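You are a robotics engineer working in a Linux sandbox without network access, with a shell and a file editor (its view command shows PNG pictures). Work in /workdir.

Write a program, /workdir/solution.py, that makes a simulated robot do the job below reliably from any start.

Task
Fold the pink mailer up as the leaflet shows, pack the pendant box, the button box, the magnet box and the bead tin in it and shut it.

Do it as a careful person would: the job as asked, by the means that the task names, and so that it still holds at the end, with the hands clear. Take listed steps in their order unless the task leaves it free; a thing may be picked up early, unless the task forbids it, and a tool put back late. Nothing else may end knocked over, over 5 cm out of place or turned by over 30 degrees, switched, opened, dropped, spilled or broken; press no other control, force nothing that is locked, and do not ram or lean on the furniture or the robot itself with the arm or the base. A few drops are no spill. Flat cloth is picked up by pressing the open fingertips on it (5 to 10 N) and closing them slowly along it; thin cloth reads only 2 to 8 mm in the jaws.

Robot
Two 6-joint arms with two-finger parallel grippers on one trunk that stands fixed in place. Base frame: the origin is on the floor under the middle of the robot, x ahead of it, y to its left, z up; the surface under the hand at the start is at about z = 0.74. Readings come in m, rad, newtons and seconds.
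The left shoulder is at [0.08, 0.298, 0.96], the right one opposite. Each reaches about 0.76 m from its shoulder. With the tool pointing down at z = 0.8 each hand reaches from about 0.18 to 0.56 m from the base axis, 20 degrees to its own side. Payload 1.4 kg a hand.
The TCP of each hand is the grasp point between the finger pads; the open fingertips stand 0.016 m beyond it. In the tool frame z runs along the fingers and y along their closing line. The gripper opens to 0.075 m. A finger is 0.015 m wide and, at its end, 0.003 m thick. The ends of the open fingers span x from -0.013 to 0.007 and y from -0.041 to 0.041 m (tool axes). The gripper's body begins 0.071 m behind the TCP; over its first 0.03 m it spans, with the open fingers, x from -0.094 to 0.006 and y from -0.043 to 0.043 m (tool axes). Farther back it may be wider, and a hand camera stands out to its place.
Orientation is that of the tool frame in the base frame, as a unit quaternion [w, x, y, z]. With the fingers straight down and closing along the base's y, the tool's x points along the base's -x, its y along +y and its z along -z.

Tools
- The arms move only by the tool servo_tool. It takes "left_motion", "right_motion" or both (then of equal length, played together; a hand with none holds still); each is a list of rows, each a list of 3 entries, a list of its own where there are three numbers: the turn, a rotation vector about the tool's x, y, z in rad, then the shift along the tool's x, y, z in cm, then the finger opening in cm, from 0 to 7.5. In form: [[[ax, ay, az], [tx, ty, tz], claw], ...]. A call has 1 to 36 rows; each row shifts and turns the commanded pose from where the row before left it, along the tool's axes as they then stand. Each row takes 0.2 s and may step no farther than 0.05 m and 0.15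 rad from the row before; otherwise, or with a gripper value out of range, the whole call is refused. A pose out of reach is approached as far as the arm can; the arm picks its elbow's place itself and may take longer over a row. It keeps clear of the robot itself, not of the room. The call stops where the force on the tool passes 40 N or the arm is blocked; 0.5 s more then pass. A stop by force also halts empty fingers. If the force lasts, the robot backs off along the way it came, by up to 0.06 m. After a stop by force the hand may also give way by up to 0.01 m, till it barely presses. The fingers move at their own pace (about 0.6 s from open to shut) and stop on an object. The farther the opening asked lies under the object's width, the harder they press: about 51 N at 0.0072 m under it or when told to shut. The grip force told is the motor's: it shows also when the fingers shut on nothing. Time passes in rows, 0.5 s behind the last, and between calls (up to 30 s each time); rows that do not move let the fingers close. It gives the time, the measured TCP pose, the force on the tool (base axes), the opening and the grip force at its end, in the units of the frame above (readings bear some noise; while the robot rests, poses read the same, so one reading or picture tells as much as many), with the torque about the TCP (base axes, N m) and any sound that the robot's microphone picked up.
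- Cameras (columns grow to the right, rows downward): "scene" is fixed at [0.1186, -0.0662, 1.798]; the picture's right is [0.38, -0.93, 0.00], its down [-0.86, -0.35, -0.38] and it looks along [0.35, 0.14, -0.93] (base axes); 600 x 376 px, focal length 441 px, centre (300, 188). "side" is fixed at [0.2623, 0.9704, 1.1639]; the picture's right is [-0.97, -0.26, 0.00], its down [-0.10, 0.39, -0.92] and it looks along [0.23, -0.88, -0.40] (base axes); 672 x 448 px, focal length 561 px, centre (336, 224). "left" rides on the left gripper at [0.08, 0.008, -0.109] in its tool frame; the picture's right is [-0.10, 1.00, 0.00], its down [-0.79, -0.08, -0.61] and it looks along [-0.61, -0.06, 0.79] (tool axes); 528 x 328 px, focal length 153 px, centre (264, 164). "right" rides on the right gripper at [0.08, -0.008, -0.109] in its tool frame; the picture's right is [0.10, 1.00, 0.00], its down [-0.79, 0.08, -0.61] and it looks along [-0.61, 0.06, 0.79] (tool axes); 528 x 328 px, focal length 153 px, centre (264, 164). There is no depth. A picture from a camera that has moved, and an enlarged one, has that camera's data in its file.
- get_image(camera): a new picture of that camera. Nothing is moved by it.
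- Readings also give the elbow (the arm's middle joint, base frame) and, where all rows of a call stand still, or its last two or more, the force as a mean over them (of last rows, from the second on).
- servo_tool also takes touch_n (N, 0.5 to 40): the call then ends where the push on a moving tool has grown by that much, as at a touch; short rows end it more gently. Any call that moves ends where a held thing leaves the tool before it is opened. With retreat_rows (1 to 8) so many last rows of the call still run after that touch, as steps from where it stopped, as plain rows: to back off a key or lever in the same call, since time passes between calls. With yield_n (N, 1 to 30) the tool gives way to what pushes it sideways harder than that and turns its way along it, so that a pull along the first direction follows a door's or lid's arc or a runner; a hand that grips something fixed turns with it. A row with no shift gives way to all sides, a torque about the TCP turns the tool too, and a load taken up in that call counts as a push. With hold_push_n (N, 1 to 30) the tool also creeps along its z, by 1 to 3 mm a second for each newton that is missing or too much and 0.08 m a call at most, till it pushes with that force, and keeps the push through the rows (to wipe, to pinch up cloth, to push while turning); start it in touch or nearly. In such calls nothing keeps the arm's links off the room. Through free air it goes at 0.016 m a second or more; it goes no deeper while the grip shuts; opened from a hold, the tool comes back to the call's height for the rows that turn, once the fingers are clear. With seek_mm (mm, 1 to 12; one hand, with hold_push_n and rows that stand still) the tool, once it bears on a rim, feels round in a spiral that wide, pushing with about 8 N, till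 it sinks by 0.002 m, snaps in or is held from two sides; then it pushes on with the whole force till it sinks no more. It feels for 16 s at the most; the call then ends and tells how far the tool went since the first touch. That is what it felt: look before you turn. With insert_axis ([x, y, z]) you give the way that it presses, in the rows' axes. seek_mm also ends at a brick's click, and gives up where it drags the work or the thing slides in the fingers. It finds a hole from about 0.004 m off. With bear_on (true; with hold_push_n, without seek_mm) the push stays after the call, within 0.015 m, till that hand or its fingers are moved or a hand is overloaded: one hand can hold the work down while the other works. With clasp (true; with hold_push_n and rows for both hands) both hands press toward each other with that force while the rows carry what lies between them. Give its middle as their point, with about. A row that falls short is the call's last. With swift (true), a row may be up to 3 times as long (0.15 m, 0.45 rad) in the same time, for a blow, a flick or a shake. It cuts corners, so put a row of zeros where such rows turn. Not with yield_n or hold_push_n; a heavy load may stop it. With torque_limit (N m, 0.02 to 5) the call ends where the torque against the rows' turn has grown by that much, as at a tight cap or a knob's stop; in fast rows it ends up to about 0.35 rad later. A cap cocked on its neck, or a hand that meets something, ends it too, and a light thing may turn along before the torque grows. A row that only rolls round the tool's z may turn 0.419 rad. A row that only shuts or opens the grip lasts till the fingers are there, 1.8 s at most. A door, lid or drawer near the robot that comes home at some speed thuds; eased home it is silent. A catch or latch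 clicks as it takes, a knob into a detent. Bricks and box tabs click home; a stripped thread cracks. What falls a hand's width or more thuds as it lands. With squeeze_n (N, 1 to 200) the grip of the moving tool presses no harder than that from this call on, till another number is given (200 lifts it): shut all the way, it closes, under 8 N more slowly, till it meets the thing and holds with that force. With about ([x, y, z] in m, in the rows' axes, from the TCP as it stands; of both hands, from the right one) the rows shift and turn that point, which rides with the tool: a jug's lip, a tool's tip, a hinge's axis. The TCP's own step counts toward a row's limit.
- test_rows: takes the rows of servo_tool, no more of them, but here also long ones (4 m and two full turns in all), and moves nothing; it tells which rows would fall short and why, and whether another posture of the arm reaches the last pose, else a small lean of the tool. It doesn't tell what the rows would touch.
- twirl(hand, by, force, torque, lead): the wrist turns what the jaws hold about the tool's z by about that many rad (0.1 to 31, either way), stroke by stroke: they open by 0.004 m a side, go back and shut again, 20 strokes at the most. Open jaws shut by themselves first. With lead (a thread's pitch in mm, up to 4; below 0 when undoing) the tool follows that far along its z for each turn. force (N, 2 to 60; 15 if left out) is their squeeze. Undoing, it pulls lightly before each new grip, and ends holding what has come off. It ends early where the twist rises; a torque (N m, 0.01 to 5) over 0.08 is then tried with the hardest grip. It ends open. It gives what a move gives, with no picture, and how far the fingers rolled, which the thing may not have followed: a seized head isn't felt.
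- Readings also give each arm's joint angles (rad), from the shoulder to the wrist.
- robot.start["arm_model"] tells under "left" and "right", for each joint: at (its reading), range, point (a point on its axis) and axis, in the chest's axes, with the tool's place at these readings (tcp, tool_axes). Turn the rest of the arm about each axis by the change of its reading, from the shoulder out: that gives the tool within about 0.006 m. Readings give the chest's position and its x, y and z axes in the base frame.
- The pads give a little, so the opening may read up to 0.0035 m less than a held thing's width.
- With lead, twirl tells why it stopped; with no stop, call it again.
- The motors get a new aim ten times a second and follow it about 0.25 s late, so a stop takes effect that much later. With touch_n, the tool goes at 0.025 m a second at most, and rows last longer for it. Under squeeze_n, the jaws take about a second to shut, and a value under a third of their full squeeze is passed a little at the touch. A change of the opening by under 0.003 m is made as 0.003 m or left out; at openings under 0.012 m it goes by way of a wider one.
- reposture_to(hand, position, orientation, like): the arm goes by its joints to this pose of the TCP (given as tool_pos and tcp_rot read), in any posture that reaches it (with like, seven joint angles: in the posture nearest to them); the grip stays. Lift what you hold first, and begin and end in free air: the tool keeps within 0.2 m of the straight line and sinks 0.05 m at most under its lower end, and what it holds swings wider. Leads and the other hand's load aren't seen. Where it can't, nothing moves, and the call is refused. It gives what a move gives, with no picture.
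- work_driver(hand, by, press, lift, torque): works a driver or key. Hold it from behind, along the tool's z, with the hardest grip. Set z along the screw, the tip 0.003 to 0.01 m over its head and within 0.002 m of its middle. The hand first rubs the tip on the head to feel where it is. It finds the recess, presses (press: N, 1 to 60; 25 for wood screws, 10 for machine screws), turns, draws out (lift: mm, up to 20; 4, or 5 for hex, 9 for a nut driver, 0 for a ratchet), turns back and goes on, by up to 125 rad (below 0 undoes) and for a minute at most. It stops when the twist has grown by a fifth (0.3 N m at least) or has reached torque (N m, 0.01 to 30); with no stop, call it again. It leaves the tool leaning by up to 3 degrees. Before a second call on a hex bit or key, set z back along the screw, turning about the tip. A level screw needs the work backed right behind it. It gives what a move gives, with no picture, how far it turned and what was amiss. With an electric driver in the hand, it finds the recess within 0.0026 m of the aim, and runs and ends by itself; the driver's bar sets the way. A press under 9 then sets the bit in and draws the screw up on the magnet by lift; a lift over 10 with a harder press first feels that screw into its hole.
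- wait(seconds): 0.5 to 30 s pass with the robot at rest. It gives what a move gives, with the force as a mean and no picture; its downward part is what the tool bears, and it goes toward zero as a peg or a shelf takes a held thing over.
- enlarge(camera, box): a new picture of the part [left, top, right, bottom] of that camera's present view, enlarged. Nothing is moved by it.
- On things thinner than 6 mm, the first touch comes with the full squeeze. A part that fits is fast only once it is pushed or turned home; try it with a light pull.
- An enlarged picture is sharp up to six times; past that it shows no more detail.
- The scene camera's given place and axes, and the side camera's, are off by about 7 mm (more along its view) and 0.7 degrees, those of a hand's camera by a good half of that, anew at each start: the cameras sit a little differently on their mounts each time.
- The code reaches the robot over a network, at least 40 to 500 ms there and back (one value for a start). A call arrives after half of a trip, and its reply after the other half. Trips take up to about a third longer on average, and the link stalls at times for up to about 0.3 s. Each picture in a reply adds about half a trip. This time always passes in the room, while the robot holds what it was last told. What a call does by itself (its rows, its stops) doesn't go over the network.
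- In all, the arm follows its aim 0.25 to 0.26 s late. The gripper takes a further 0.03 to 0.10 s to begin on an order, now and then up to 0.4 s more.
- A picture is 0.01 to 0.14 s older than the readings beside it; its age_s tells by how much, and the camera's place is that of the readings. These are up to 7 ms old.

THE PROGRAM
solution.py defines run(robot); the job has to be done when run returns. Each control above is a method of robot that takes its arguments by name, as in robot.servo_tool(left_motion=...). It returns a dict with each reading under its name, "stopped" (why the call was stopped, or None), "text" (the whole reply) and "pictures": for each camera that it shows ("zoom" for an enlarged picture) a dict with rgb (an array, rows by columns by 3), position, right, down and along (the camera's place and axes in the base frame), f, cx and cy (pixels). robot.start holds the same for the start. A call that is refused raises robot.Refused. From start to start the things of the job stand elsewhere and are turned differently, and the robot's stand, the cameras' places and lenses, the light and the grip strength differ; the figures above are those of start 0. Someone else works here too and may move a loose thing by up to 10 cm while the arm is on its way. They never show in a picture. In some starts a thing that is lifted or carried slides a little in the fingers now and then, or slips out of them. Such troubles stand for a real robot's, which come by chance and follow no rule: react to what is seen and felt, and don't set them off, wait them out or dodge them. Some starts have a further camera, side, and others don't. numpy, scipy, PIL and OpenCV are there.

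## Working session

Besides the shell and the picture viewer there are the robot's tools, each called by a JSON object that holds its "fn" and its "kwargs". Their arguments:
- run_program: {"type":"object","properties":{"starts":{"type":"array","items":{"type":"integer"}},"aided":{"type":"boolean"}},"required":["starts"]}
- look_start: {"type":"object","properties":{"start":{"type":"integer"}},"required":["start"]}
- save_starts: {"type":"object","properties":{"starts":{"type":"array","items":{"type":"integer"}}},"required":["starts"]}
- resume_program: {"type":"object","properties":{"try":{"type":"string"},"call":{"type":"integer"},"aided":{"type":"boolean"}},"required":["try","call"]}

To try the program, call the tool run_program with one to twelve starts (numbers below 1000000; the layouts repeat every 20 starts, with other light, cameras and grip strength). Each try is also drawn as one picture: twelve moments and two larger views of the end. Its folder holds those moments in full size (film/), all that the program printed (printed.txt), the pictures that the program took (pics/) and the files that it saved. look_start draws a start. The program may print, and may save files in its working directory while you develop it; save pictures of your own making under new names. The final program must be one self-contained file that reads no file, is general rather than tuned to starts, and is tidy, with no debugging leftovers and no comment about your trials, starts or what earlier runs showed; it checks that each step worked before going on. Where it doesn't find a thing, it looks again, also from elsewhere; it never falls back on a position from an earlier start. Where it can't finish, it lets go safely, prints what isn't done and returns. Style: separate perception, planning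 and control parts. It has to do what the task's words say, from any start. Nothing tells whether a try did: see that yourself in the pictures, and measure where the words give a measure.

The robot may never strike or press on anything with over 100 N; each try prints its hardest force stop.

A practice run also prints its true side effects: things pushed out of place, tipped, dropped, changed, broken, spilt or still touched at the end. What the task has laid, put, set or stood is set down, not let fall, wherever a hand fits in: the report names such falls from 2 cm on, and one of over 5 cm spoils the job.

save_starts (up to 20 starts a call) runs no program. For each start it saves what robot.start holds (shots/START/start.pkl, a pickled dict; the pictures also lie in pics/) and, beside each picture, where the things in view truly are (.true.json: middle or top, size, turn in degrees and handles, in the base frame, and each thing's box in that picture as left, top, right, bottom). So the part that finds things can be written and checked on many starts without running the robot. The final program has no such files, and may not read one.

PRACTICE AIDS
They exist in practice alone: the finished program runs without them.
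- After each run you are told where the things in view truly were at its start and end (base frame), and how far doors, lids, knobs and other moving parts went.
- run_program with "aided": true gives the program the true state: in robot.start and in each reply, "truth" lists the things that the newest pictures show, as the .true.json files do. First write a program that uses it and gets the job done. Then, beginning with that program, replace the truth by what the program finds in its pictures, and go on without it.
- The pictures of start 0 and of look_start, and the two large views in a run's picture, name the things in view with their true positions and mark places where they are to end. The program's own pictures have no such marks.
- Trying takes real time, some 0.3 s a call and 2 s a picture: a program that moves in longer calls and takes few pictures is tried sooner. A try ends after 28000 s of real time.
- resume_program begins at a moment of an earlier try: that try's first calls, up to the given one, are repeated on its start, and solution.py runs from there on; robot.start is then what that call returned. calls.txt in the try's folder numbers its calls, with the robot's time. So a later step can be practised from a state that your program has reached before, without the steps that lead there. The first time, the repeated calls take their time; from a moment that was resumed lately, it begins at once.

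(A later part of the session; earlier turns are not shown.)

View /workdir/pics/m.png

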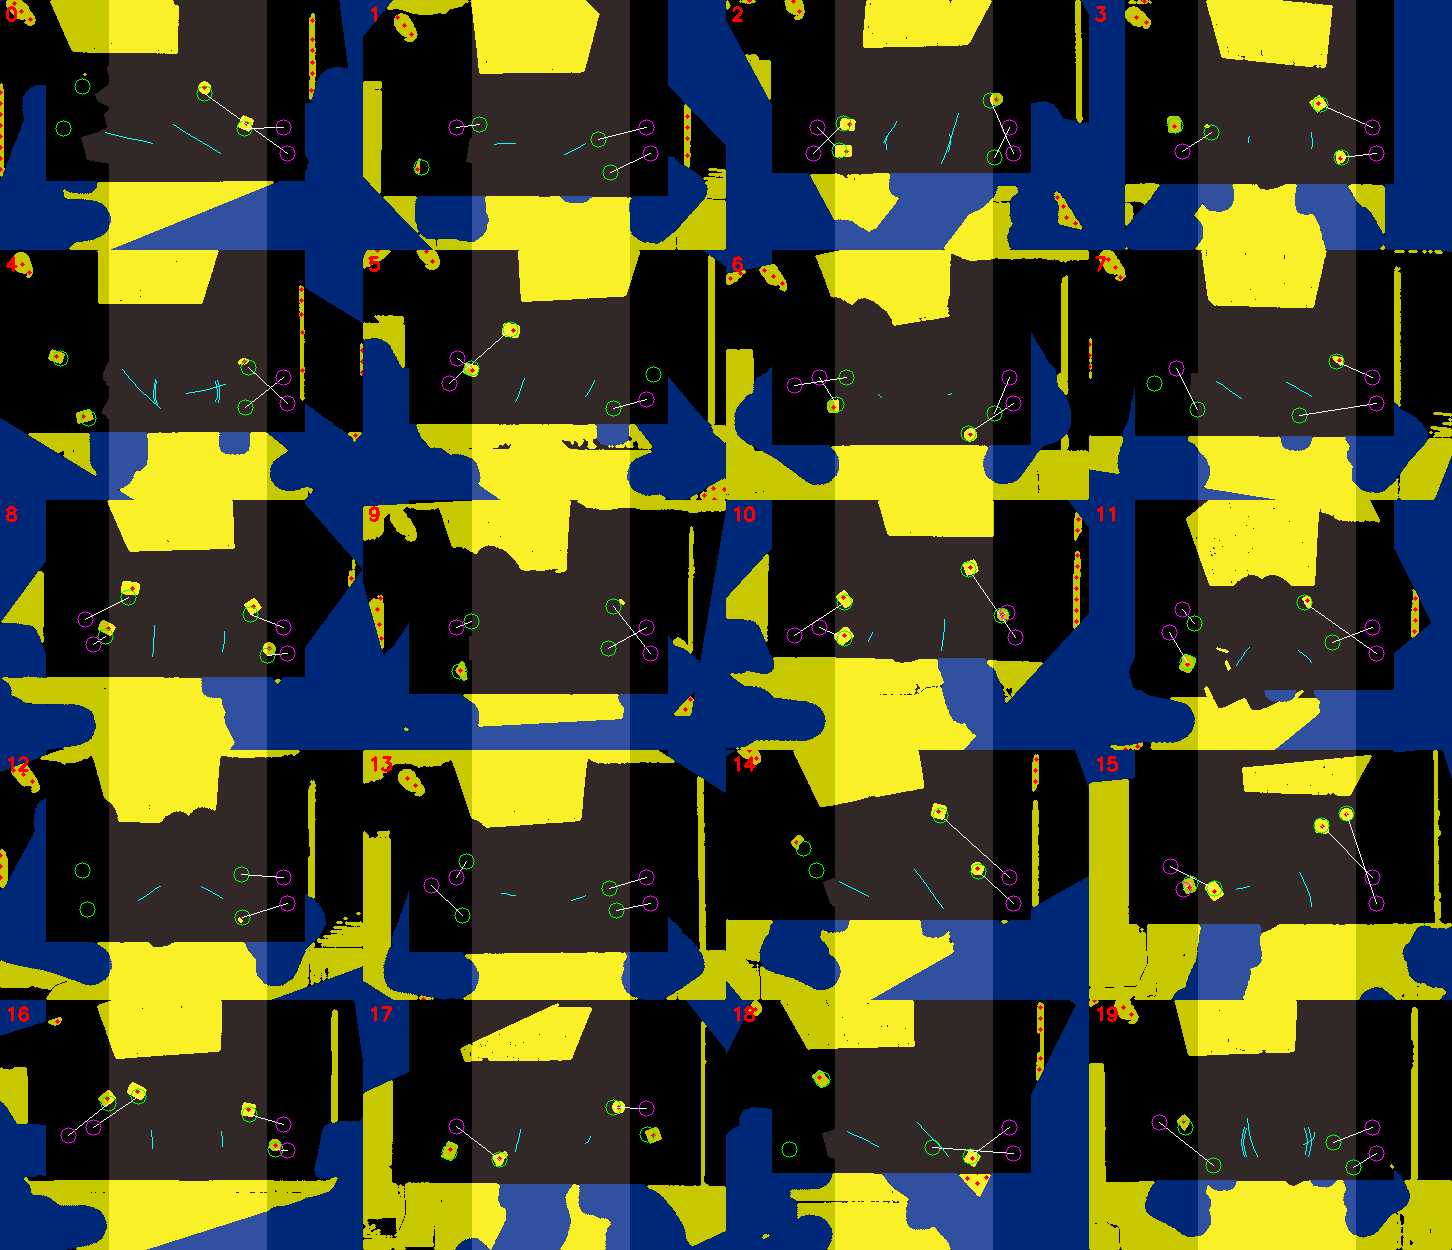

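```bash
cd /workdir; wc -l src/*.py dev/*.py; cat src/00_head.py src/10_geometry.py
```

```text
     9 src/00_head.py
   255 src/10_geometry.py
   311 src/20_vision.py
    71 src/25_table.py
    80 src/30_eyes.py
   260 src/35_plan.py
   122 src/40_arms.py
    70 src/50_moves.py
   123 src/55_pack.py
   243 src/60_fold.py
    70 src/70_close.py
    33 src/80_job.py
    13 dev/an_or.py
    79 dev/card.py
    31 dev/chk.py
   126 dev/devx.py
    80 dev/dry.py
    27 dev/e1.py
    19 dev/e2.py
    14 dev/e3.py
    14 dev/e4.py
    22 dev/gen_or.py
    18 dev/geom.py
    14 dev/kin0.py
   133 dev/lib0.py
    42 dev/main.py
    20 dev/maps.py
    80 dev/model.py
    18 dev/mont.py
   302 dev/old_fold.py
     9 dev/ov.py
    13 dev/p1.py
    30 dev/rect0.py
    13 dev/t1.py
    24 dev/t2.py
    23 dev/t3.py
    22 dev/t4.py
    21 dev/x1.py
    23 dev/x2.py
    59 dev/x3.py
    15 dev/x4.py
  2951 total
"""Fold the pink mailer, pack the four small things in it and shut it."""
import re
from collections import namedtuple

import cv2
import numpy as np
from scipy import linalg, ndimage, optimize
from scipy.spatial.transform import Rotation


# ----------------------------------------------------------------------------
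# Geometry. Lengths are in mm and angles in degrees; only class Arms and class
# View deal in the robot's own units.
# ----------------------------------------------------------------------------

HANDS = ("left", "right")
SIDE = {"left": -1, "right": 1}  # the hand's side along the mailer's x
OTHER = {"left": "right", "right": "left"}
UP = np.array([0.0, 0.0, 1.0])
TABLE = 740.0

Pose = namedtuple("Pose", "p R w")  # TCP, tool axes (columns), finger opening


class Failure(Exception):
    """A step that could not be done."""


def vec(*values):
    return np.array(values, float)


def unit(v):
    return np.asarray(v, float) / np.linalg.norm(v)


def sin(a):
    return np.sin(np.radians(a))


def cos(a):
    return np.cos(np.radians(a))


def tan(a):
    return np.tan(np.radians(a))


def wrap(a, period=360):
    return (a + period / 2) % period - period / 2


def turn(rotvec):
    return Rotation.from_rotvec(np.radians(rotvec)).as_matrix()


def turn_between(Ra, Rb):
    """The rotation vector, in the axes Ra, that takes Ra to Rb."""
    return np.degrees(Rotation.from_matrix(Ra.T @ Rb).as_rotvec())


def axes(z, x):
    """A frame with this z, and its x as near to the given one as may be."""
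    z = unit(z)
    x = unit(x - z * (z @ x))
    return np.c_[x, np.cross(z, x), z]


def rigid(R=np.eye(3), p=(0, 0, 0)):
    T = np.eye(4)
    T[:3, :3], T[:3, 3] = R, p
    return T


def apply(T, points):
    return np.asarray(points, float) @ T[:3, :3].T + T[:3, 3]


def between(a, b, share):
    """The pose this share of the way from a to b."""
    return Pose(a.p + share * (b.p - a.p), a.R @ turn(share * turn_between(a.R, b.R)), b.w)


def shifted(pose, by, w=None):
    return Pose(pose.p + by, pose.R, pose.w if w is None else w)


def moved(T, pose):
    return Pose(apply(T, pose.p), T[:3, :3] @ pose.R, pose.w)


def nudge(values, pivot):
    """The transform that turns by values[3:] about the pivot and shifts by values[:3]."""
    R = turn(values[3:])
    return rigid(R, pivot - R @ pivot + values[:3])


# ---- the arms

FINGERTIP = vec(2, 0, 16)  # in tool axes, fingers shut
PALM = vec(6, 0, -71)  # the edge of the gripper's body, between the fingers
WRIST = vec(44, 0, 166.3)  # from the wrist's centre to the TCP, in tool axes
TOOL_DOWN = np.diag([-1.0, 1.0, -1.0])
JOINT_LOW = vec(-147.8, -88, 2, -88, -88, -118)
JOINT_HIGH = vec(147.8, 118, 175, 88, 88, 118)
STIFFNESS = vec(180, 350, 240, 14, 16, 9.5) * 1000  # of the joints, N mm per rad


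def shoulder(hand):
    return vec(60, -300 * SIDE[hand], 960)


def joints_for(hand, pose):
    """The joint angles of a pose, and how far (degrees) they are from a limit."""
    wrist = pose.p - pose.R @ WRIST - shoulder(hand)
    base = np.degrees(np.arctan2(wrist[1], wrist[0]))
    local = turn(-base * UP) @ pose.R @ TOOL_DOWN
    pitch, swing, roll = Rotation.from_matrix(local).as_euler("YXZ", degrees=True)
    out = np.hypot(wrist[0], wrist[1]) - 20 + 74 * sin(pitch)
    up = wrist[2] + 74 * cos(pitch)
    upper, fore, span = 264, np.hypot(245, 60), np.hypot(out, up)
    bend = np.degrees(np.arccos(np.clip((span**2 - upper**2 - fore**2) / (2 * upper * fore), -1, 1)))
    lift = np.degrees(np.arctan2(out, up) - np.arctan2(fore * sin(bend), upper + fore * cos(bend)))
    elbow = bend + np.degrees(np.arctan2(60, 245))
    q = vec(base, lift, elbow, pitch - lift - elbow + 180, swing, roll)
    return q, min((q - JOINT_LOW).min(), (JOINT_HIGH - q).min(), (upper + fore - span) / 2)


def links(hand, q):
    """The frames of the six links, each with its origin on its joint's axis, and the tool's."""
    steps = ((shoulder(hand), q[0] * UP), ((20, 0, 0), (0, q[1], 0)), ((0, 0, 264), (0, q[2], 0)),
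             ((-60, 0, 245), (0, q[3] - 180, 0)), ((0, 0, -74), (q[4], 0, 0)), ((0, 0, 0), q[5] * UP))
    frames, T = [], np.eye(4)
    for offset, rotation in steps:
        T = T @ rigid(turn(rotation), offset)
        frames.append(T)
    return frames + [T @ rigid(TOOL_DOWN, TOOL_DOWN @ WRIST)]


def jacobian(hand, q, point):
    """How a point of the tool shifts (mm) and the tool turns (rad) per rad of each joint."""
    spins = [T[:3, axis] for T, axis in zip(links(hand, q), (2, 1, 1, 1, 0, 2))]
    return np.array([np.r_[np.cross(spin, point - T[:3, 3]), spin] for T, spin in zip(links(hand, q), spins)]).T


def misreading(hand, q, errors):
    """From the tool's pose as read to the true one. errors: the shoulder's shift and the joints' offsets."""
    return rigid(p=errors[:3]) @ links(hand, q + errors[3:])[-1] @ np.linalg.inv(links(hand, q)[-1])


def fingertip(pose, finger=0):
    """The tip of finger +1 or -1 (by the tool's y), or the middle between them."""
    return pose.p + pose.R @ (FINGERTIP + vec(0, finger * pose.w / 2, 0))


def loaded(hand, pose, force, finger=0, point=None):
    """What to tell the soft arm, so that it stands at the pose while a fingertip, or a point of the tool, exerts the force."""
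    q = joints_for(hand, pose)[0]
    give = jacobian(hand, q, fingertip(pose, finger) if point is None else pose.p + pose.R @ point)[:3].T @ force / STIFFNESS
    free, told = links(hand, q)[-1], links(hand, q + np.degrees(give))[-1]
    return Pose(pose.p + told[:3, 3] - free[:3, 3], told[:3, :3], pose.w)


# ---- the mailer. Its frame: x along the front wall, y toward the lid, z up.

BOARD = 3.0
FRONT, RIM, SIDE_FOLD, EAR_FOLD, WING_FOLD = 51.5, 128.8, 83.2, 79.8, 72.0
TUCK_FOLD, TOP_FOLD, INNER_FOLD, INNER_EDGE = 228.0, 160.3, 167.1, 241.5
WALL = RIM - FRONT
HUB = vec(0, 47, 0)  # the flat blank needs the least room when it turns about this point

Panel = namedtuple("Panel", "parent fold outward outline")


def make_panels():
    """Each panel's parent, a point of its fold, the way it extends, and its outline when flat."""
    def mirrored(points, sx=1, sy=1):
        return np.array(points, float) * (sx, sy)

    def about_x(half):
        return np.r_[mirrored(half), mirrored(half, sx=-1)[::-1]]

    def about_y(half):
        return np.r_[mirrored(half), mirrored(half, sy=-1)[::-1]]

    ear = [(80, 55), (123, 55), (127, 59), (127, 110.5), (103, 125), (80, 127)]
    wing = [(72, 223.5), (140, 198.5), (140, 174.5), (127, 160), (116.5, 150), (98, 138.5), (82, 133), (72, 131.5)]
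    tuck = [(67.5, TUCK_FOLD), (67.5, 281), (66, 289), (61.6, 295), (55, 299.5), (47.5, 301)]
    panels = {
        "base": Panel(None, None, None, about_x([(SIDE_FOLD, -FRONT), (SIDE_FOLD, FRONT)])),
        "front": Panel("base", (0, -FRONT), (0, -1), about_x([(80.5, -FRONT), (80.5, -RIM)])),
        "back": Panel("base", (0, FRONT), (0, 1), about_x([(80.5, FRONT), (80.5, RIM)])),
        "lid": Panel("back", (0, RIM), (0, 1), about_x([(72.7, RIM), (72.7, TUCK_FOLD)])),
        "tuck": Panel("lid", (0, TUCK_FOLD), (0, 1), about_x(tuck)),
    }
    for hand, s in SIDE.items():
        for name, parent, fold, outline in (
                ("front ear", "front", EAR_FOLD, mirrored(ear, sy=-1)),
                ("back ear", "back", EAR_FOLD, ear),
                ("wing", "lid", WING_FOLD, wing),
                ("outer", "base", SIDE_FOLD, about_y([(SIDE_FOLD, 53), (TOP_FOLD, 53)])),
                ("top", hand + " outer", TOP_FOLD, about_y([(TOP_FOLD, 53), (INNER_FOLD, 49)])),
                ("inner", hand + " top", INNER_FOLD, about_y([(INNER_FOLD, 48.7), (INNER_EDGE, 46)]))):
            panels[f"{hand} {name}"] = Panel(parent, (s * fold, 0), (s, 0), mirrored(outline, sx=s))
    return panels


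PANELS = make_panels()


class Mailer:
    """Where the mailer lies and how far each of its panels is folded."""

    def __init__(self, origin, yaw, folds=None):
        self.origin, self.yaw = vec(*origin), float(yaw)
        self.folds = {name: 0.0 for name in PANELS if name != "base"}
        self.folds.update(folds or {})

    def copy(self):
        return Mailer(self.origin, self.yaw, self.folds)

    def folded(self, folds):
        return Mailer(self.origin, self.yaw, {**self.folds, **folds})

    def frame(self):
        return rigid(turn(self.yaw * UP), self.origin)

    def world(self, point):
        return apply(self.frame(), point)

    def direction(self, v):
        return turn(self.yaw * UP) @ np.asarray(v, float)

    def local(self, point):
        return (np.asarray(point, float) - self.origin) @ turn(self.yaw * UP)

    def corners(self):
        """The corners of each panel, in the world."""
        frames = self.panel_frames()
        return [apply(frames[name], np.pad(panel.outline, ((0, 0), (0, 1)))) for name, panel in PANELS.items()]

    def panel_frames(self):
        """For each panel, the transform from the flat blank's frame to the world."""
        frames = {"base": self.frame()}
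        for name, (parent, fold, outward, _) in PANELS.items():
            if parent:
                R = turn(vec(outward[1], -outward[0], 0) * self.folds[name])
                pivot = vec(*fold, BOARD / 2)
                frames[name] = frames[parent] @ rigid(R, pivot - R @ pivot)
        return frames

    def tool(self, tip, pointing, camera, w=0.0, finger=0, panel=None):
        """The pose with a fingertip at tip. All is given in the mailer's frame, or as on a panel of the flat blank."""
        R = axes(pointing, vec(*camera))
        pose = Pose(tip - R @ (FINGERTIP + vec(0, finger * w / 2, 0)), R, float(w))
        return moved(self.panel_frames()[panel] if panel else self.frame(), pose)


# ---- the things to pack, in the order of the task: length and width of each. They are all equally high.

ITEMS = {"pendant box": (64, 46), "button box": (58, 44), "magnet box": (50, 50), "bead tin": (48, 48)}
ITEM_HEIGHT, TIN_LABEL = 16.0, 41.0

Item = namedtuple("Item", "name xy yaw score")
```

```bash
cd /workdir; cat src/20_vision.py src/25_table.py
```

```text
# ----------------------------------------------------------------------------
# Perception
# ----------------------------------------------------------------------------

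class View:
    """A picture with its camera. A hand's camera comes with the hand's pose as it was read."""

    def __init__(self, picture, name="scene", pose=None):
        self.name, self.pose = name, pose
        self.rgb = np.asarray(picture["rgb"], np.float32)
        self.f, self.centre = picture["f"], vec(picture["cx"], picture["cy"])
        self.given = rigid(np.c_[picture["right"], picture["down"], picture["along"]], 1000 * vec(*picture["position"]))
        self.camera = self.given
        self.joints = joints_for(name, pose)[0] if pose else None
        self.hidden = np.zeros(self.rgb.shape[:2], np.uint8)
        smooth = cv2.GaussianBlur(self.rgb, (0, 0), 0.8)
        red, green, blue = np.moveaxis(smooth, -1, 0)
        self.pink = (red + blue - 2 * green) / (red + green + blue + 60)
        self.colour = np.log(smooth + 20)

    def placed(self, errors, play=np.zeros(6)):
        """The camera's true pose, from the known errors and what this picture alone is off by."""
        if self.pose is None:
            return nudge(errors[self.name] + play, self.given[:3, 3]) @ self.given
        mounted = self.given @ nudge(errors[self.name + " mount"], 0 * UP)
        return nudge(play, self.pose.p) @ misreading(self.name, self.joints, errors[self.name]) @ mounted

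    def project(self, points, camera=None):
        camera = self.camera if camera is None else camera
        seen = (np.asarray(points, float) - camera[:3, 3]) @ camera[:3, :3]
        return self.centre + self.f * seen[..., :2] / np.maximum(seen[..., 2:], 1.0)

    def rays(self, pixels):
        flat = (np.asarray(pixels, float) - self.centre) / self.f
        return np.concatenate([flat, np.ones_like(flat[..., :1])], -1) @ self.camera[:3, :3].T

    def on_plane(self, pixels, z):
        rays = self.rays(pixels)
        return self.camera[:3, 3] + rays * ((z - self.camera[2, 3]) / rays[..., 2:])

    def sample(self, image, pixels, order=1, outside=0.0):
        """Pixel (i, j) covers the columns i to i + 1 and the rows j to j + 1."""
        return ndimage.map_coordinates(image, [pixels[..., 1] - 0.5, pixels[..., 0] - 0.5], order=order, cval=outside)

    def silhouette(self, solids, margin):
        """Marks what these convex solids cover, widened by a margin in mm."""
        mask = np.zeros_like(self.hidden)
        for corners in solids:
            depth = (corners - self.camera[:3, 3]) @ self.camera[:3, 2]
            if (depth > 15).sum() > 2:
                hull = cv2.convexHull(np.clip(self.project(corners[depth > 15]), -5000, 5000).astype(np.int32))
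                cv2.fillConvexPoly(mask, hull, 1)
                if margin:
                    cv2.polylines(mask, [hull], True, 1, int(np.clip(2 * margin * self.f / depth[depth > 15].mean(), 1, 60)))
        return mask


def gripper_solids(hand, w):
    """Convex pieces of a gripper, in tool axes."""
    def block(*spans):
        return np.array(np.meshgrid(*spans), float).reshape(3, -1).T

    blade = ([(7, 0, 16), (-3, 0, 16), (7, 3, 16), (-3, 3, 16), (7, 0, -9), (-23, 0, -9), (7, 7, -9), (-23, 5, -9)],
             [(7, 0, -9), (-23, 0, -9), (7, 7, -9), (-23, 5, -9), (7, 0, -46), (-62, 0, -46), (7, 22, -46), (-62, 14, -46)],
             [(7, 0, -46), (-62, 0, -46), (7, 22, -46), (-62, 14, -46), (7, 0, -71), (7, 30, -71), (-92, 0, -58), (-92, 18, -71)])
    solids = [np.array(piece, float) * (1, f, 1) + (0, f * w / 2, 0) for f in (1, -1) for piece in blade]
    stalk = -8 * SIDE[hand]
    return solids + [block((-90, 6), (-45, 45), (-88, -71)), block((-73, -15), (-29, 29), (-135, -88)),
                     block((-20, 85), (stalk - 6, stalk + 6), (-134, -120)), block((70, 106), (stalk - 14, stalk + 14), (-135, -105))]


def arm_solids(hand, pose):
    """Convex pieces of a whole arm, in the world."""
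    def rod(a, b, radius):
        ring = np.array([(cos(t), sin(t), 0) for t in range(0, 360, 45)]) @ axes(vec(*b) - a, vec(3, 5, 8)).T * radius * 1.08
        return np.r_[ring + a, ring + b]

    frames = links(hand, joints_for(hand, pose)[0])
    rods = ((1, (0, 0, 0), (0, 0, 264), 34), (1, (0, -48, 264), (0, 48, 264), 34), (2, (0, 0, 0), (-60, 0, 55), 33),
            (2, (-60, 0, 45), (-60, 0, 245), 28), (3, (0, -35, 0), (0, 35, 0), 30), (3, (25, 0, -20), (25, 0, -55), 28),
            (3, (38, 0, -74), (92, 0, -74), 29), (4, (0, 0, 28), (0, 0, -36), 30))
    return ([apply(frames[link], rod(a, b, radius)) for link, a, b, radius in rods]
            + [apply(rigid(pose.R, pose.p), piece) for piece in gripper_solids(hand, pose.w)])


class Slab:
    """A panel as a convex solid, with points along the outlines of its two faces."""

    def __init__(self, name):
        outline = PANELS[name].outline
        folds = [p for n, p in PANELS.items() if p.parent and name in (n, p.parent)]
        planes, pink, points, tangents = [(0, 0, 1, -BOARD), (0, 0, -1, 0)], [True, True], [], []
        for a, b in zip(outline, np.roll(outline, -1, 0)):
            along = unit(b - a)
            out = vec(along[1], -along[0])
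            out *= np.sign(out @ (a - outline.mean(0)))
            planes.append((*out, 0, -out @ a))
            pink.append(any(abs(out @ p.outward) > 0.999 and abs((a - p.fold) @ p.outward) < 1 for p in folds))
            count = int(np.linalg.norm(b - a) / 5)
            for share in (np.arange(count) + 0.5) / max(count, 1):
                x, y = a + share * (b - a)
                if not (name == "front" and abs(x) < 13 and y < -RIM + 1 or name.endswith("inner") and abs(y) < 11):
                    points += [(x, y, 0), (x, y, BOARD)]
                    tangents += [(*along, 0)] * 2
        self.planes, self.pink = np.array(planes, float), np.array(pink)
        self.points, self.tangents = np.reshape(points, (-1, 3)), np.reshape(tangents, (-1, 3))


SLABS = {name: Slab(name) for name in PANELS}


def cast(frames, origin, rays):
    """For each ray, the depth at which it meets the mailer and whether it meets a pink face there."""
    depth, pink = np.full(len(rays), np.inf), np.zeros(len(rays), bool)
    for name, slab in SLABS.items():
        R, p = frames[name][:3, :3], frames[name][:3, 3]
        rate = rays @ (R @ slab.planes[:, :3].T)
        rate[np.abs(rate) < 1e-9] = 1e-9
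        crossing = -(slab.planes[:, :3] @ (R.T @ (origin - p)) + slab.planes[:, 3]) / rate
        entering = np.where(rate < 0, crossing, -np.inf)
        enter = entering.max(1)
        hit = (enter < np.where(rate > 0, crossing, np.inf).min(1)) & (enter > 0) & (enter < depth)
        depth[hit], pink[hit] = enter[hit], slab.pink[entering.argmax(1)[hit]]
    return depth, pink


OUTLINE_OWNER = np.array([name for name, slab in SLABS.items() for _ in slab.points])


def outline_points(frames, ahead=0.0):
    return np.concatenate([apply(frames[name], slab.points + ahead * slab.tangents) for name, slab in SLABS.items()])


def pink_borders(view, box):
    """The outline points at which the view should show pink ending: index, pixel, way out of the pink, pixels per mm."""
    frames = box.panel_frames()
    points = outline_points(frames)
    pixels = view.project(points)
    tangents = view.project(outline_points(frames, 1.0)) - pixels
    length = np.linalg.norm(tangents, axis=1)
    depth = (points - view.camera[:3, 3]) @ view.camera[:3, 2]
    index = np.flatnonzero((depth > 25) & (length * depth / view.f > 0.25) & (view.sample(view.hidden, pixels, 0, 1) == 0))
    pixels, depth = pixels[index], depth[index]
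    normals = tangents[index, ::-1] * (1, -1) / length[index, None]
    wide = np.maximum(1.5, 2.6 * view.f / depth)[:, None]
    sides = [cast(frames, view.camera[:3, 3], view.rays(pixels + step * normals)) for step in (-wide, -1.5, -0.3, 0.3, 1.5, wide)]
    far, pink = np.array([side[0] for side in sides]), np.array([side[1] for side in sides])
    slit = pink[0] & pink[5] & (np.abs(far[0] - depth) < 10) & (np.abs(far[5] - depth) < 10)
    keep = (np.minimum(far[2], far[3]) > depth - 6) & (pink[1] == pink[2]) & (pink[3] == pink[4]) & (pink[2] != pink[3]) & ~slit
    return index[keep], pixels[keep], (normals * np.where(pink[2], 1, -1)[:, None])[keep], view.f / depth[keep]


def find_steps(view, pixels, normals, reach):
    """Along each normal, within reach (pixels), the offset of the best fall from pink, and its strength."""
    offsets = np.arange(-int(reach.max()) - 2, int(reach.max()) + 3)
    line = pixels[:, None] + offsets[:, None] * normals[:, None]
    across = normals[:, None, ::-1] * (1, -1)
    profile = sum(view.sample(view.pink, line + k * across) for k in (-1.5, 0, 1.5)) / 3
    fall = profile[:, :-2] - profile[:, 2:]
    fall[view.sample(view.hidden, line[:, 1:-1], 0, 1) > 0] = 0
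    merit = np.minimum(fall, 0.08 + fall / 10) * np.exp(-(offsets[1:-1] / reach[:, None]) ** 2)
    merit[:, [0, -1]] = -1
    merit[:, 1:-1][(fall[:, 1:-1] < fall[:, :-2]) | (fall[:, 1:-1] < fall[:, 2:])] = -1
    rows, best = np.arange(len(pixels)), np.clip(merit.argmax(1), 1, fall.shape[1] - 2)
    before, peak, after = (fall[rows, best + k] for k in (-1, 0, 1))
    fine = np.clip((after - before) / np.maximum(2 * (2 * peak - before - after), 1e-6), -0.5, 0.5)
    found = offsets[1:-1][best] + fine
    return found, np.where(np.abs(found) <= reach, np.clip((peak - 0.012) / 0.03, 0, 1), 0)


class Fit:
    """Fits the mailer, and if asked the robot's errors, to the borders of the pink in some views.

    spread names the mailer's unknowns ("x", "y", "yaw" or a panel) with the standard deviations of their first
    guesses. With doubt, the covariance of the errors that LEARNED lists, these are fitted too."""

    LEARNED = [("scene", k) for k in range(6)] + [(hand, k) for hand in HANDS for k in range(9)]
    PLAY = vec(1.2, 1.2, 1.0, 0.2, 0.2, 0.2)  # of a hand's camera, from picture to picture

    def __init__(self, box, views, errors, spread, doubt=None):
        self.start, self.views, self.known = box.copy(), views, errors
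        spread = {**spread, **{(i, k): self.PLAY[k] for i, view in enumerate(views) if view.pose for k in range(6)}}
        self.names, self.prior = list(spread), np.diag(vec(*spread.values()) ** -2.0)
        if doubt is not None:
            self.names, self.prior = self.LEARNED + self.names, linalg.block_diag(np.linalg.inv(doubt), self.prior)
        self.values = np.zeros(len(self.names))

    def state(self, values):
        """The mailer, the errors, and each view's play."""
        box, errors = self.start.copy(), {name: known.copy() for name, known in self.known.items()}
        errors.update({i: np.zeros(6) for i in range(len(self.views))})
        for name, value in zip(self.names, values):
            if isinstance(name, tuple):
                errors[name[0]][name[1]] += value
            elif name in box.folds:
                box.folds[name] += value
            elif name == "yaw":
                box.yaw += value
            else:
                box.origin["xyz".index(name)] += value
        return box, errors

    def measure(self, reach):
        """Looks for each border within reach (mm). Gives their outline indices, misses (pixels),
        tolerances, strengths, and how the misses change with the unknowns."""
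        self.box, self.errors = self.state(self.values)
        points = outline_points(self.box.panel_frames())
        others = [self.state(self.values + 0.1 * e) for e in np.eye(len(self.names))]
        shifts = {k: outline_points(box.panel_frames()) for k, (box, _) in enumerate(others) if isinstance(self.names[k], str)}
        found = [(np.zeros(0, int), *np.zeros((3, 0)), np.zeros((0, len(self.names))))]
        for i, view in enumerate(self.views):
            view.camera = view.placed(self.errors, self.errors[i])
            index, pixels, normals, scale = pink_borders(view, self.box)
            if len(index):
                offsets, strength = find_steps(view, pixels, normals, np.clip(reach * scale, 2.5, 80))
                slopes = np.zeros((len(index), len(self.names)))
                for k, (name, (_, errors)) in enumerate(zip(self.names, others)):
                    if k in shifts:
                        slopes[:, k] = ((view.project(shifts[k][index]) - pixels) * normals).sum(1) / 0.1
                    elif name[0] in (i, view.name):
                        slopes[:, k] = ((view.project(points[index], view.placed(errors, errors[i])) - pixels) * normals).sum(1) / 0.1
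                found.append((index, -offsets, np.hypot(0.5, max(reach / 3, 0.8) * scale), strength, slopes))
        return [np.concatenate(part) for part in zip(*found)]

    def refine(self, reaches=(14, 10, 6, 4, 2.5, 2.5)):
        for reach in reaches:
            _, miss, noise, strength, slopes = self.measure(reach)
            step = np.zeros(len(self.names))
            for _ in range(5):
                trust = strength / (1 + ((miss + slopes @ step) / noise) ** 2) ** 2 / (2 * noise) ** 2
                normal = slopes.T @ (slopes * trust[:, None]) + self.prior
                step = -np.linalg.solve(normal, slopes.T @ (trust * miss) + self.prior @ self.values)
            self.values = self.values + step
        self.covariance = np.linalg.inv(normal)
        self.deviation = dict(zip(self.names, np.sqrt(np.diag(self.covariance))))
        index, miss, noise, strength, _ = self.measure(2.5)
        good = strength * np.exp(-(miss / noise / 1.8) ** 2)
        self.agreement = {name: (good[OUTLINE_OWNER[index] == name].sum(), (OUTLINE_OWNER[index] == name).sum()) for name in PANELS}
        return self

    def score(self, names=PANELS):
        """The share of these panels' expected borders that were found."""
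        good, count = np.reshape([self.agreement[name] for name in names], (-1, 2)).sum(0)
        return good / (count + 5)


def finger_outline(w):
    """Points along the open fingers' outline as their own camera sees it, and the outline's direction there."""
    corners = np.array([(6.7, 19.25, -42), (6.7, 6.3, -11), (6.7, 2.2, 14), (6.7, 0, 14), (-7.7, 0, 14), (-26.1, 0, -11), (-39.2, 0, -32)])
    sides = ((0, np.linspace(0.1, 0.85, 8)), (1, np.linspace(0.2, 0.85, 5)), (2, [0.5, 0.6]),
             (4, np.linspace(0.15, 0.9, 6)), (5, np.linspace(0.2, 0.9, 4)))
    points = np.array([corners[k] + t * (corners[k + 1] - corners[k]) for k, shares in sides for t in shares]) + (0, w / 2, 0)
    along = np.array([unit(corners[k + 1] - corners[k]) for k, shares in sides for _ in shares])
    return np.r_[points, points * (1, -1, 1)], np.r_[along, along * (-1, 1, -1)]


def fit_mount(views):
    """How a hand's camera sits off its given place, from where it shows the open fingers."""
    view, mount = views[0], np.zeros(6)
    light = cv2.GaussianBlur(np.mean([v.rgb.max(2) for v in views], 0), (0, 0), 0.6)
    points, along = finger_outline(view.pose.w)
    in_tool = np.linalg.inv(rigid(view.pose.R, view.pose.p)) @ view.given

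    def seen(values, ahead=0):
        return view.project(points + ahead * along, in_tool @ nudge(values, 0 * UP))

    for reach in (10, 6, 3, 2.5):
        normals = np.array([unit(t[::-1] * (-1, 1)) for t in seen(mount, 1) - seen(mount)])
        offsets = np.arange(-reach, reach + 0.01, 0.25)
        profile = view.sample(light, seen(mount)[:, None] + offsets[:, None] * normals[:, None])
        rise = profile[:, 4:] - profile[:, :-4]
        found = seen(mount) + offsets[2:-2][rise.argmax(1), None] * normals
        strength = np.clip((rise.max(1) - 6) / 12, 0, 1)
        mount = optimize.least_squares(lambda m: np.r_[((seen(m) - found) * normals).sum(1) * strength / 0.5, m / (2, 2, 5, 0.3, 0.3, 0.3)],
                                       mount, loss="soft_l1").x
    return mount


class Plan:
    """The table as seen from straight above, in cells of some mm: rows along x, columns along y."""

    def __init__(self, cell, low=(-50, -700), high=(950, 750)):
        self.cell, self.low = cell, vec(*low)
        self.places = np.stack(np.meshgrid(*[np.arange(a, b, cell) for a, b in zip(low, high)], indexing="ij"), -1) + cell / 2

    def cells(self, points):
        return tuple(np.moveaxis(((points - self.low) / self.cell).astype(int), -1, 0))

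    def draw(self, view, image, z=TABLE):
        """A picture's values in each cell, and whether the view shows the cell."""
        pixels = view.project(np.concatenate([self.places, np.full_like(self.places[..., :1], z)], -1))
        layers = [view.sample(layer, pixels) for layer in np.moveaxis(np.atleast_3d(image), -1, 0)]
        return np.squeeze(np.stack(layers, -1)), view.sample(view.hidden, pixels, 0, 1) == 0


def search_blank(view):
    """Where the flat blank's shape best matches the pink in a view of the whole table."""
    plan, best, half = Plan(5.0), (-np.inf, None), 70
    pink, shown = plan.draw(view, view.pink)
    votes = (np.clip((pink - np.median(pink[shown]) - 0.05) / 0.025, -1, 1) * shown).astype(np.float32)
    votes = np.pad(votes, half)
    for yaw in range(-180, 180, 3):
        shape = np.zeros((2 * half + 1, 2 * half + 1), np.float32)
        for panel in PANELS.values():
            cells = panel.outline @ turn(yaw * UP)[:2, :2].T / plan.cell + half
            cv2.fillPoly(shape, [np.round(cells[:, ::-1] * 8).astype(np.int32)], 1, shift=3)
        match = cv2.matchTemplate(votes, shape, cv2.TM_CCORR)
        if match.max() > best[0]:
            best = match.max(), Mailer((*plan.places[np.unravel_index(match.argmax(), match.shape)], TABLE), yaw)
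    return best[1]


class TableMap(Plan):
    """What a view of the scene camera tells about the table round the mailer."""

    def __init__(self, view, box):
        super().__init__(4.0)
        self.x, self.y = np.moveaxis(self.places, -1, 0)
        colour, self.shown = self.draw(view, view.colour)
        mailer = self.draw(view, view.silhouette(box.corners(), 8))[0] > 0
        self.taken = ndimage.binary_opening((self.unlike_wood(colour, self.shown & ~mailer, box) > 1) & self.shown & ~mailer)
        blobs, count = ndimage.label(ndimage.binary_fill_holes(self.taken) & self.shown & ~mailer)
        areas = np.bincount(blobs.ravel()) * self.cell**2
        self.spots = [spot for k in range(1, count + 1) if 700 < areas[k] < 9000 for spot in self.middles(blobs == k)]
        fixed = self.taken & (areas[blobs] >= 9000) & (np.abs(self.y) < 200)
        self.front = np.max(self.x[fixed & (self.x < box.origin[0])], initial=100)
        self.back = np.min(self.x[fixed & (self.x > box.origin[0])], initial=900)

    def unlike_wood(self, colour, shown, box):
        """Over 1 where a cell's colour is not the table's, which is fitted outward from the mailer. Shade counts little."""
        x, y = (self.x - box.origin[0] - 40) / 400, (self.y - box.origin[1]) / 400
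        terms = np.stack([np.ones_like(x), x, y, x * x, x * y, y * y], -1)
        wood = np.median(colour[shown & (np.abs(x) < 0.35) & (np.abs(y) < 1.1)], 0)
        for reach in (0.4, 0.5, 0.7, 1, 1, 1):
            light = (colour - wood).mean(-1)
            tint = np.linalg.norm(colour - wood - light[..., None], axis=-1)
            unlike = np.linalg.norm([tint / 0.09, np.maximum(light, 0) / 0.25, np.minimum(light, 0) / 0.7], axis=0)
            bare = shown & (unlike < 0.8) & (light > -0.25) & (np.abs(x) < reach) & (np.abs(y) < 1.4)
            wood = terms @ np.linalg.lstsq(terms[bare], colour[bare], rcond=None)[0]
        return unlike

    def middles(self, blob):
        """The middle of each thing in a blob."""
        depth = ndimage.distance_transform_edt(blob) * self.cell
        while depth.max() > 11:
            spot = self.places[np.unravel_index(depth.argmax(), depth.shape)]
            depth[np.linalg.norm(self.places - spot, axis=-1) < 42] = 0
            yield spot


def top_outline(name):
    """Points round an item's top, or the round tin's label, and the way outward at each."""
    if name == "bead tin":
        outward = np.array([(cos(t), sin(t)) for t in np.arange(32) * 360 / 32])
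        return outward * TIN_LABEL / 2, outward
    sides = vec((1, 0), (0, 1), (-1, 0), (0, -1))
    points = [(out + share * out[::-1]) * ITEMS[name] / 2 for out in sides for share in np.linspace(-0.8, 0.8, 8)]
    return np.array(points), np.repeat(sides, 8, 0)


def fit_item(view, name, near, reach, z=TABLE + ITEM_HEIGHT):
    """Where within reach of near the item's top fits best: one colour all round inside its outline, others outside."""
    half = reach + 50
    plan = Plan(0.5, near - half, near + half)
    colour, shown = plan.draw(view, view.colour, z)
    points, outward = top_outline(name)
    best = Item(name, near, 0.0, 0.0)
    for span, step, swing, gap in ((reach, 2.5, np.arange(-90, 90, 6), 3.0), (3, 0.5, np.arange(-6, 6.1, 1.5), 1.5)):
        shifts = np.arange(-span, span + 0.1, step)
        centres = best.xy + np.stack(np.meshgrid(shifts, shifts), -1).reshape(-1, 2)
        found = []
        for yaw in [0.0] if name == "bead tin" else best.yaw + swing:
            rings = np.array([points - gap * outward, points + gap * outward]) @ turn(yaw * UP)[:2, :2].T
            cells = plan.cells(centres[:, None] + rings[:, None])
            (inside, outside), weight = colour[cells], shown[cells].all(0)
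            own = (inside * weight[..., None]).sum(1, keepdims=True) / np.maximum(weight.sum(1), 1)[:, None, None]
            contrast = np.linalg.norm(outside - own, axis=-1) - np.linalg.norm(inside - own, axis=-1)
            scores = (np.tanh(contrast / 0.2) * weight).sum(1) / (0.7 * weight.sum(1) + 0.3 * len(points))
            found.append(Item(name, centres[scores.argmax()], yaw, scores.max()))
        best = max(found, key=lambda item: item.score)
    return best
```

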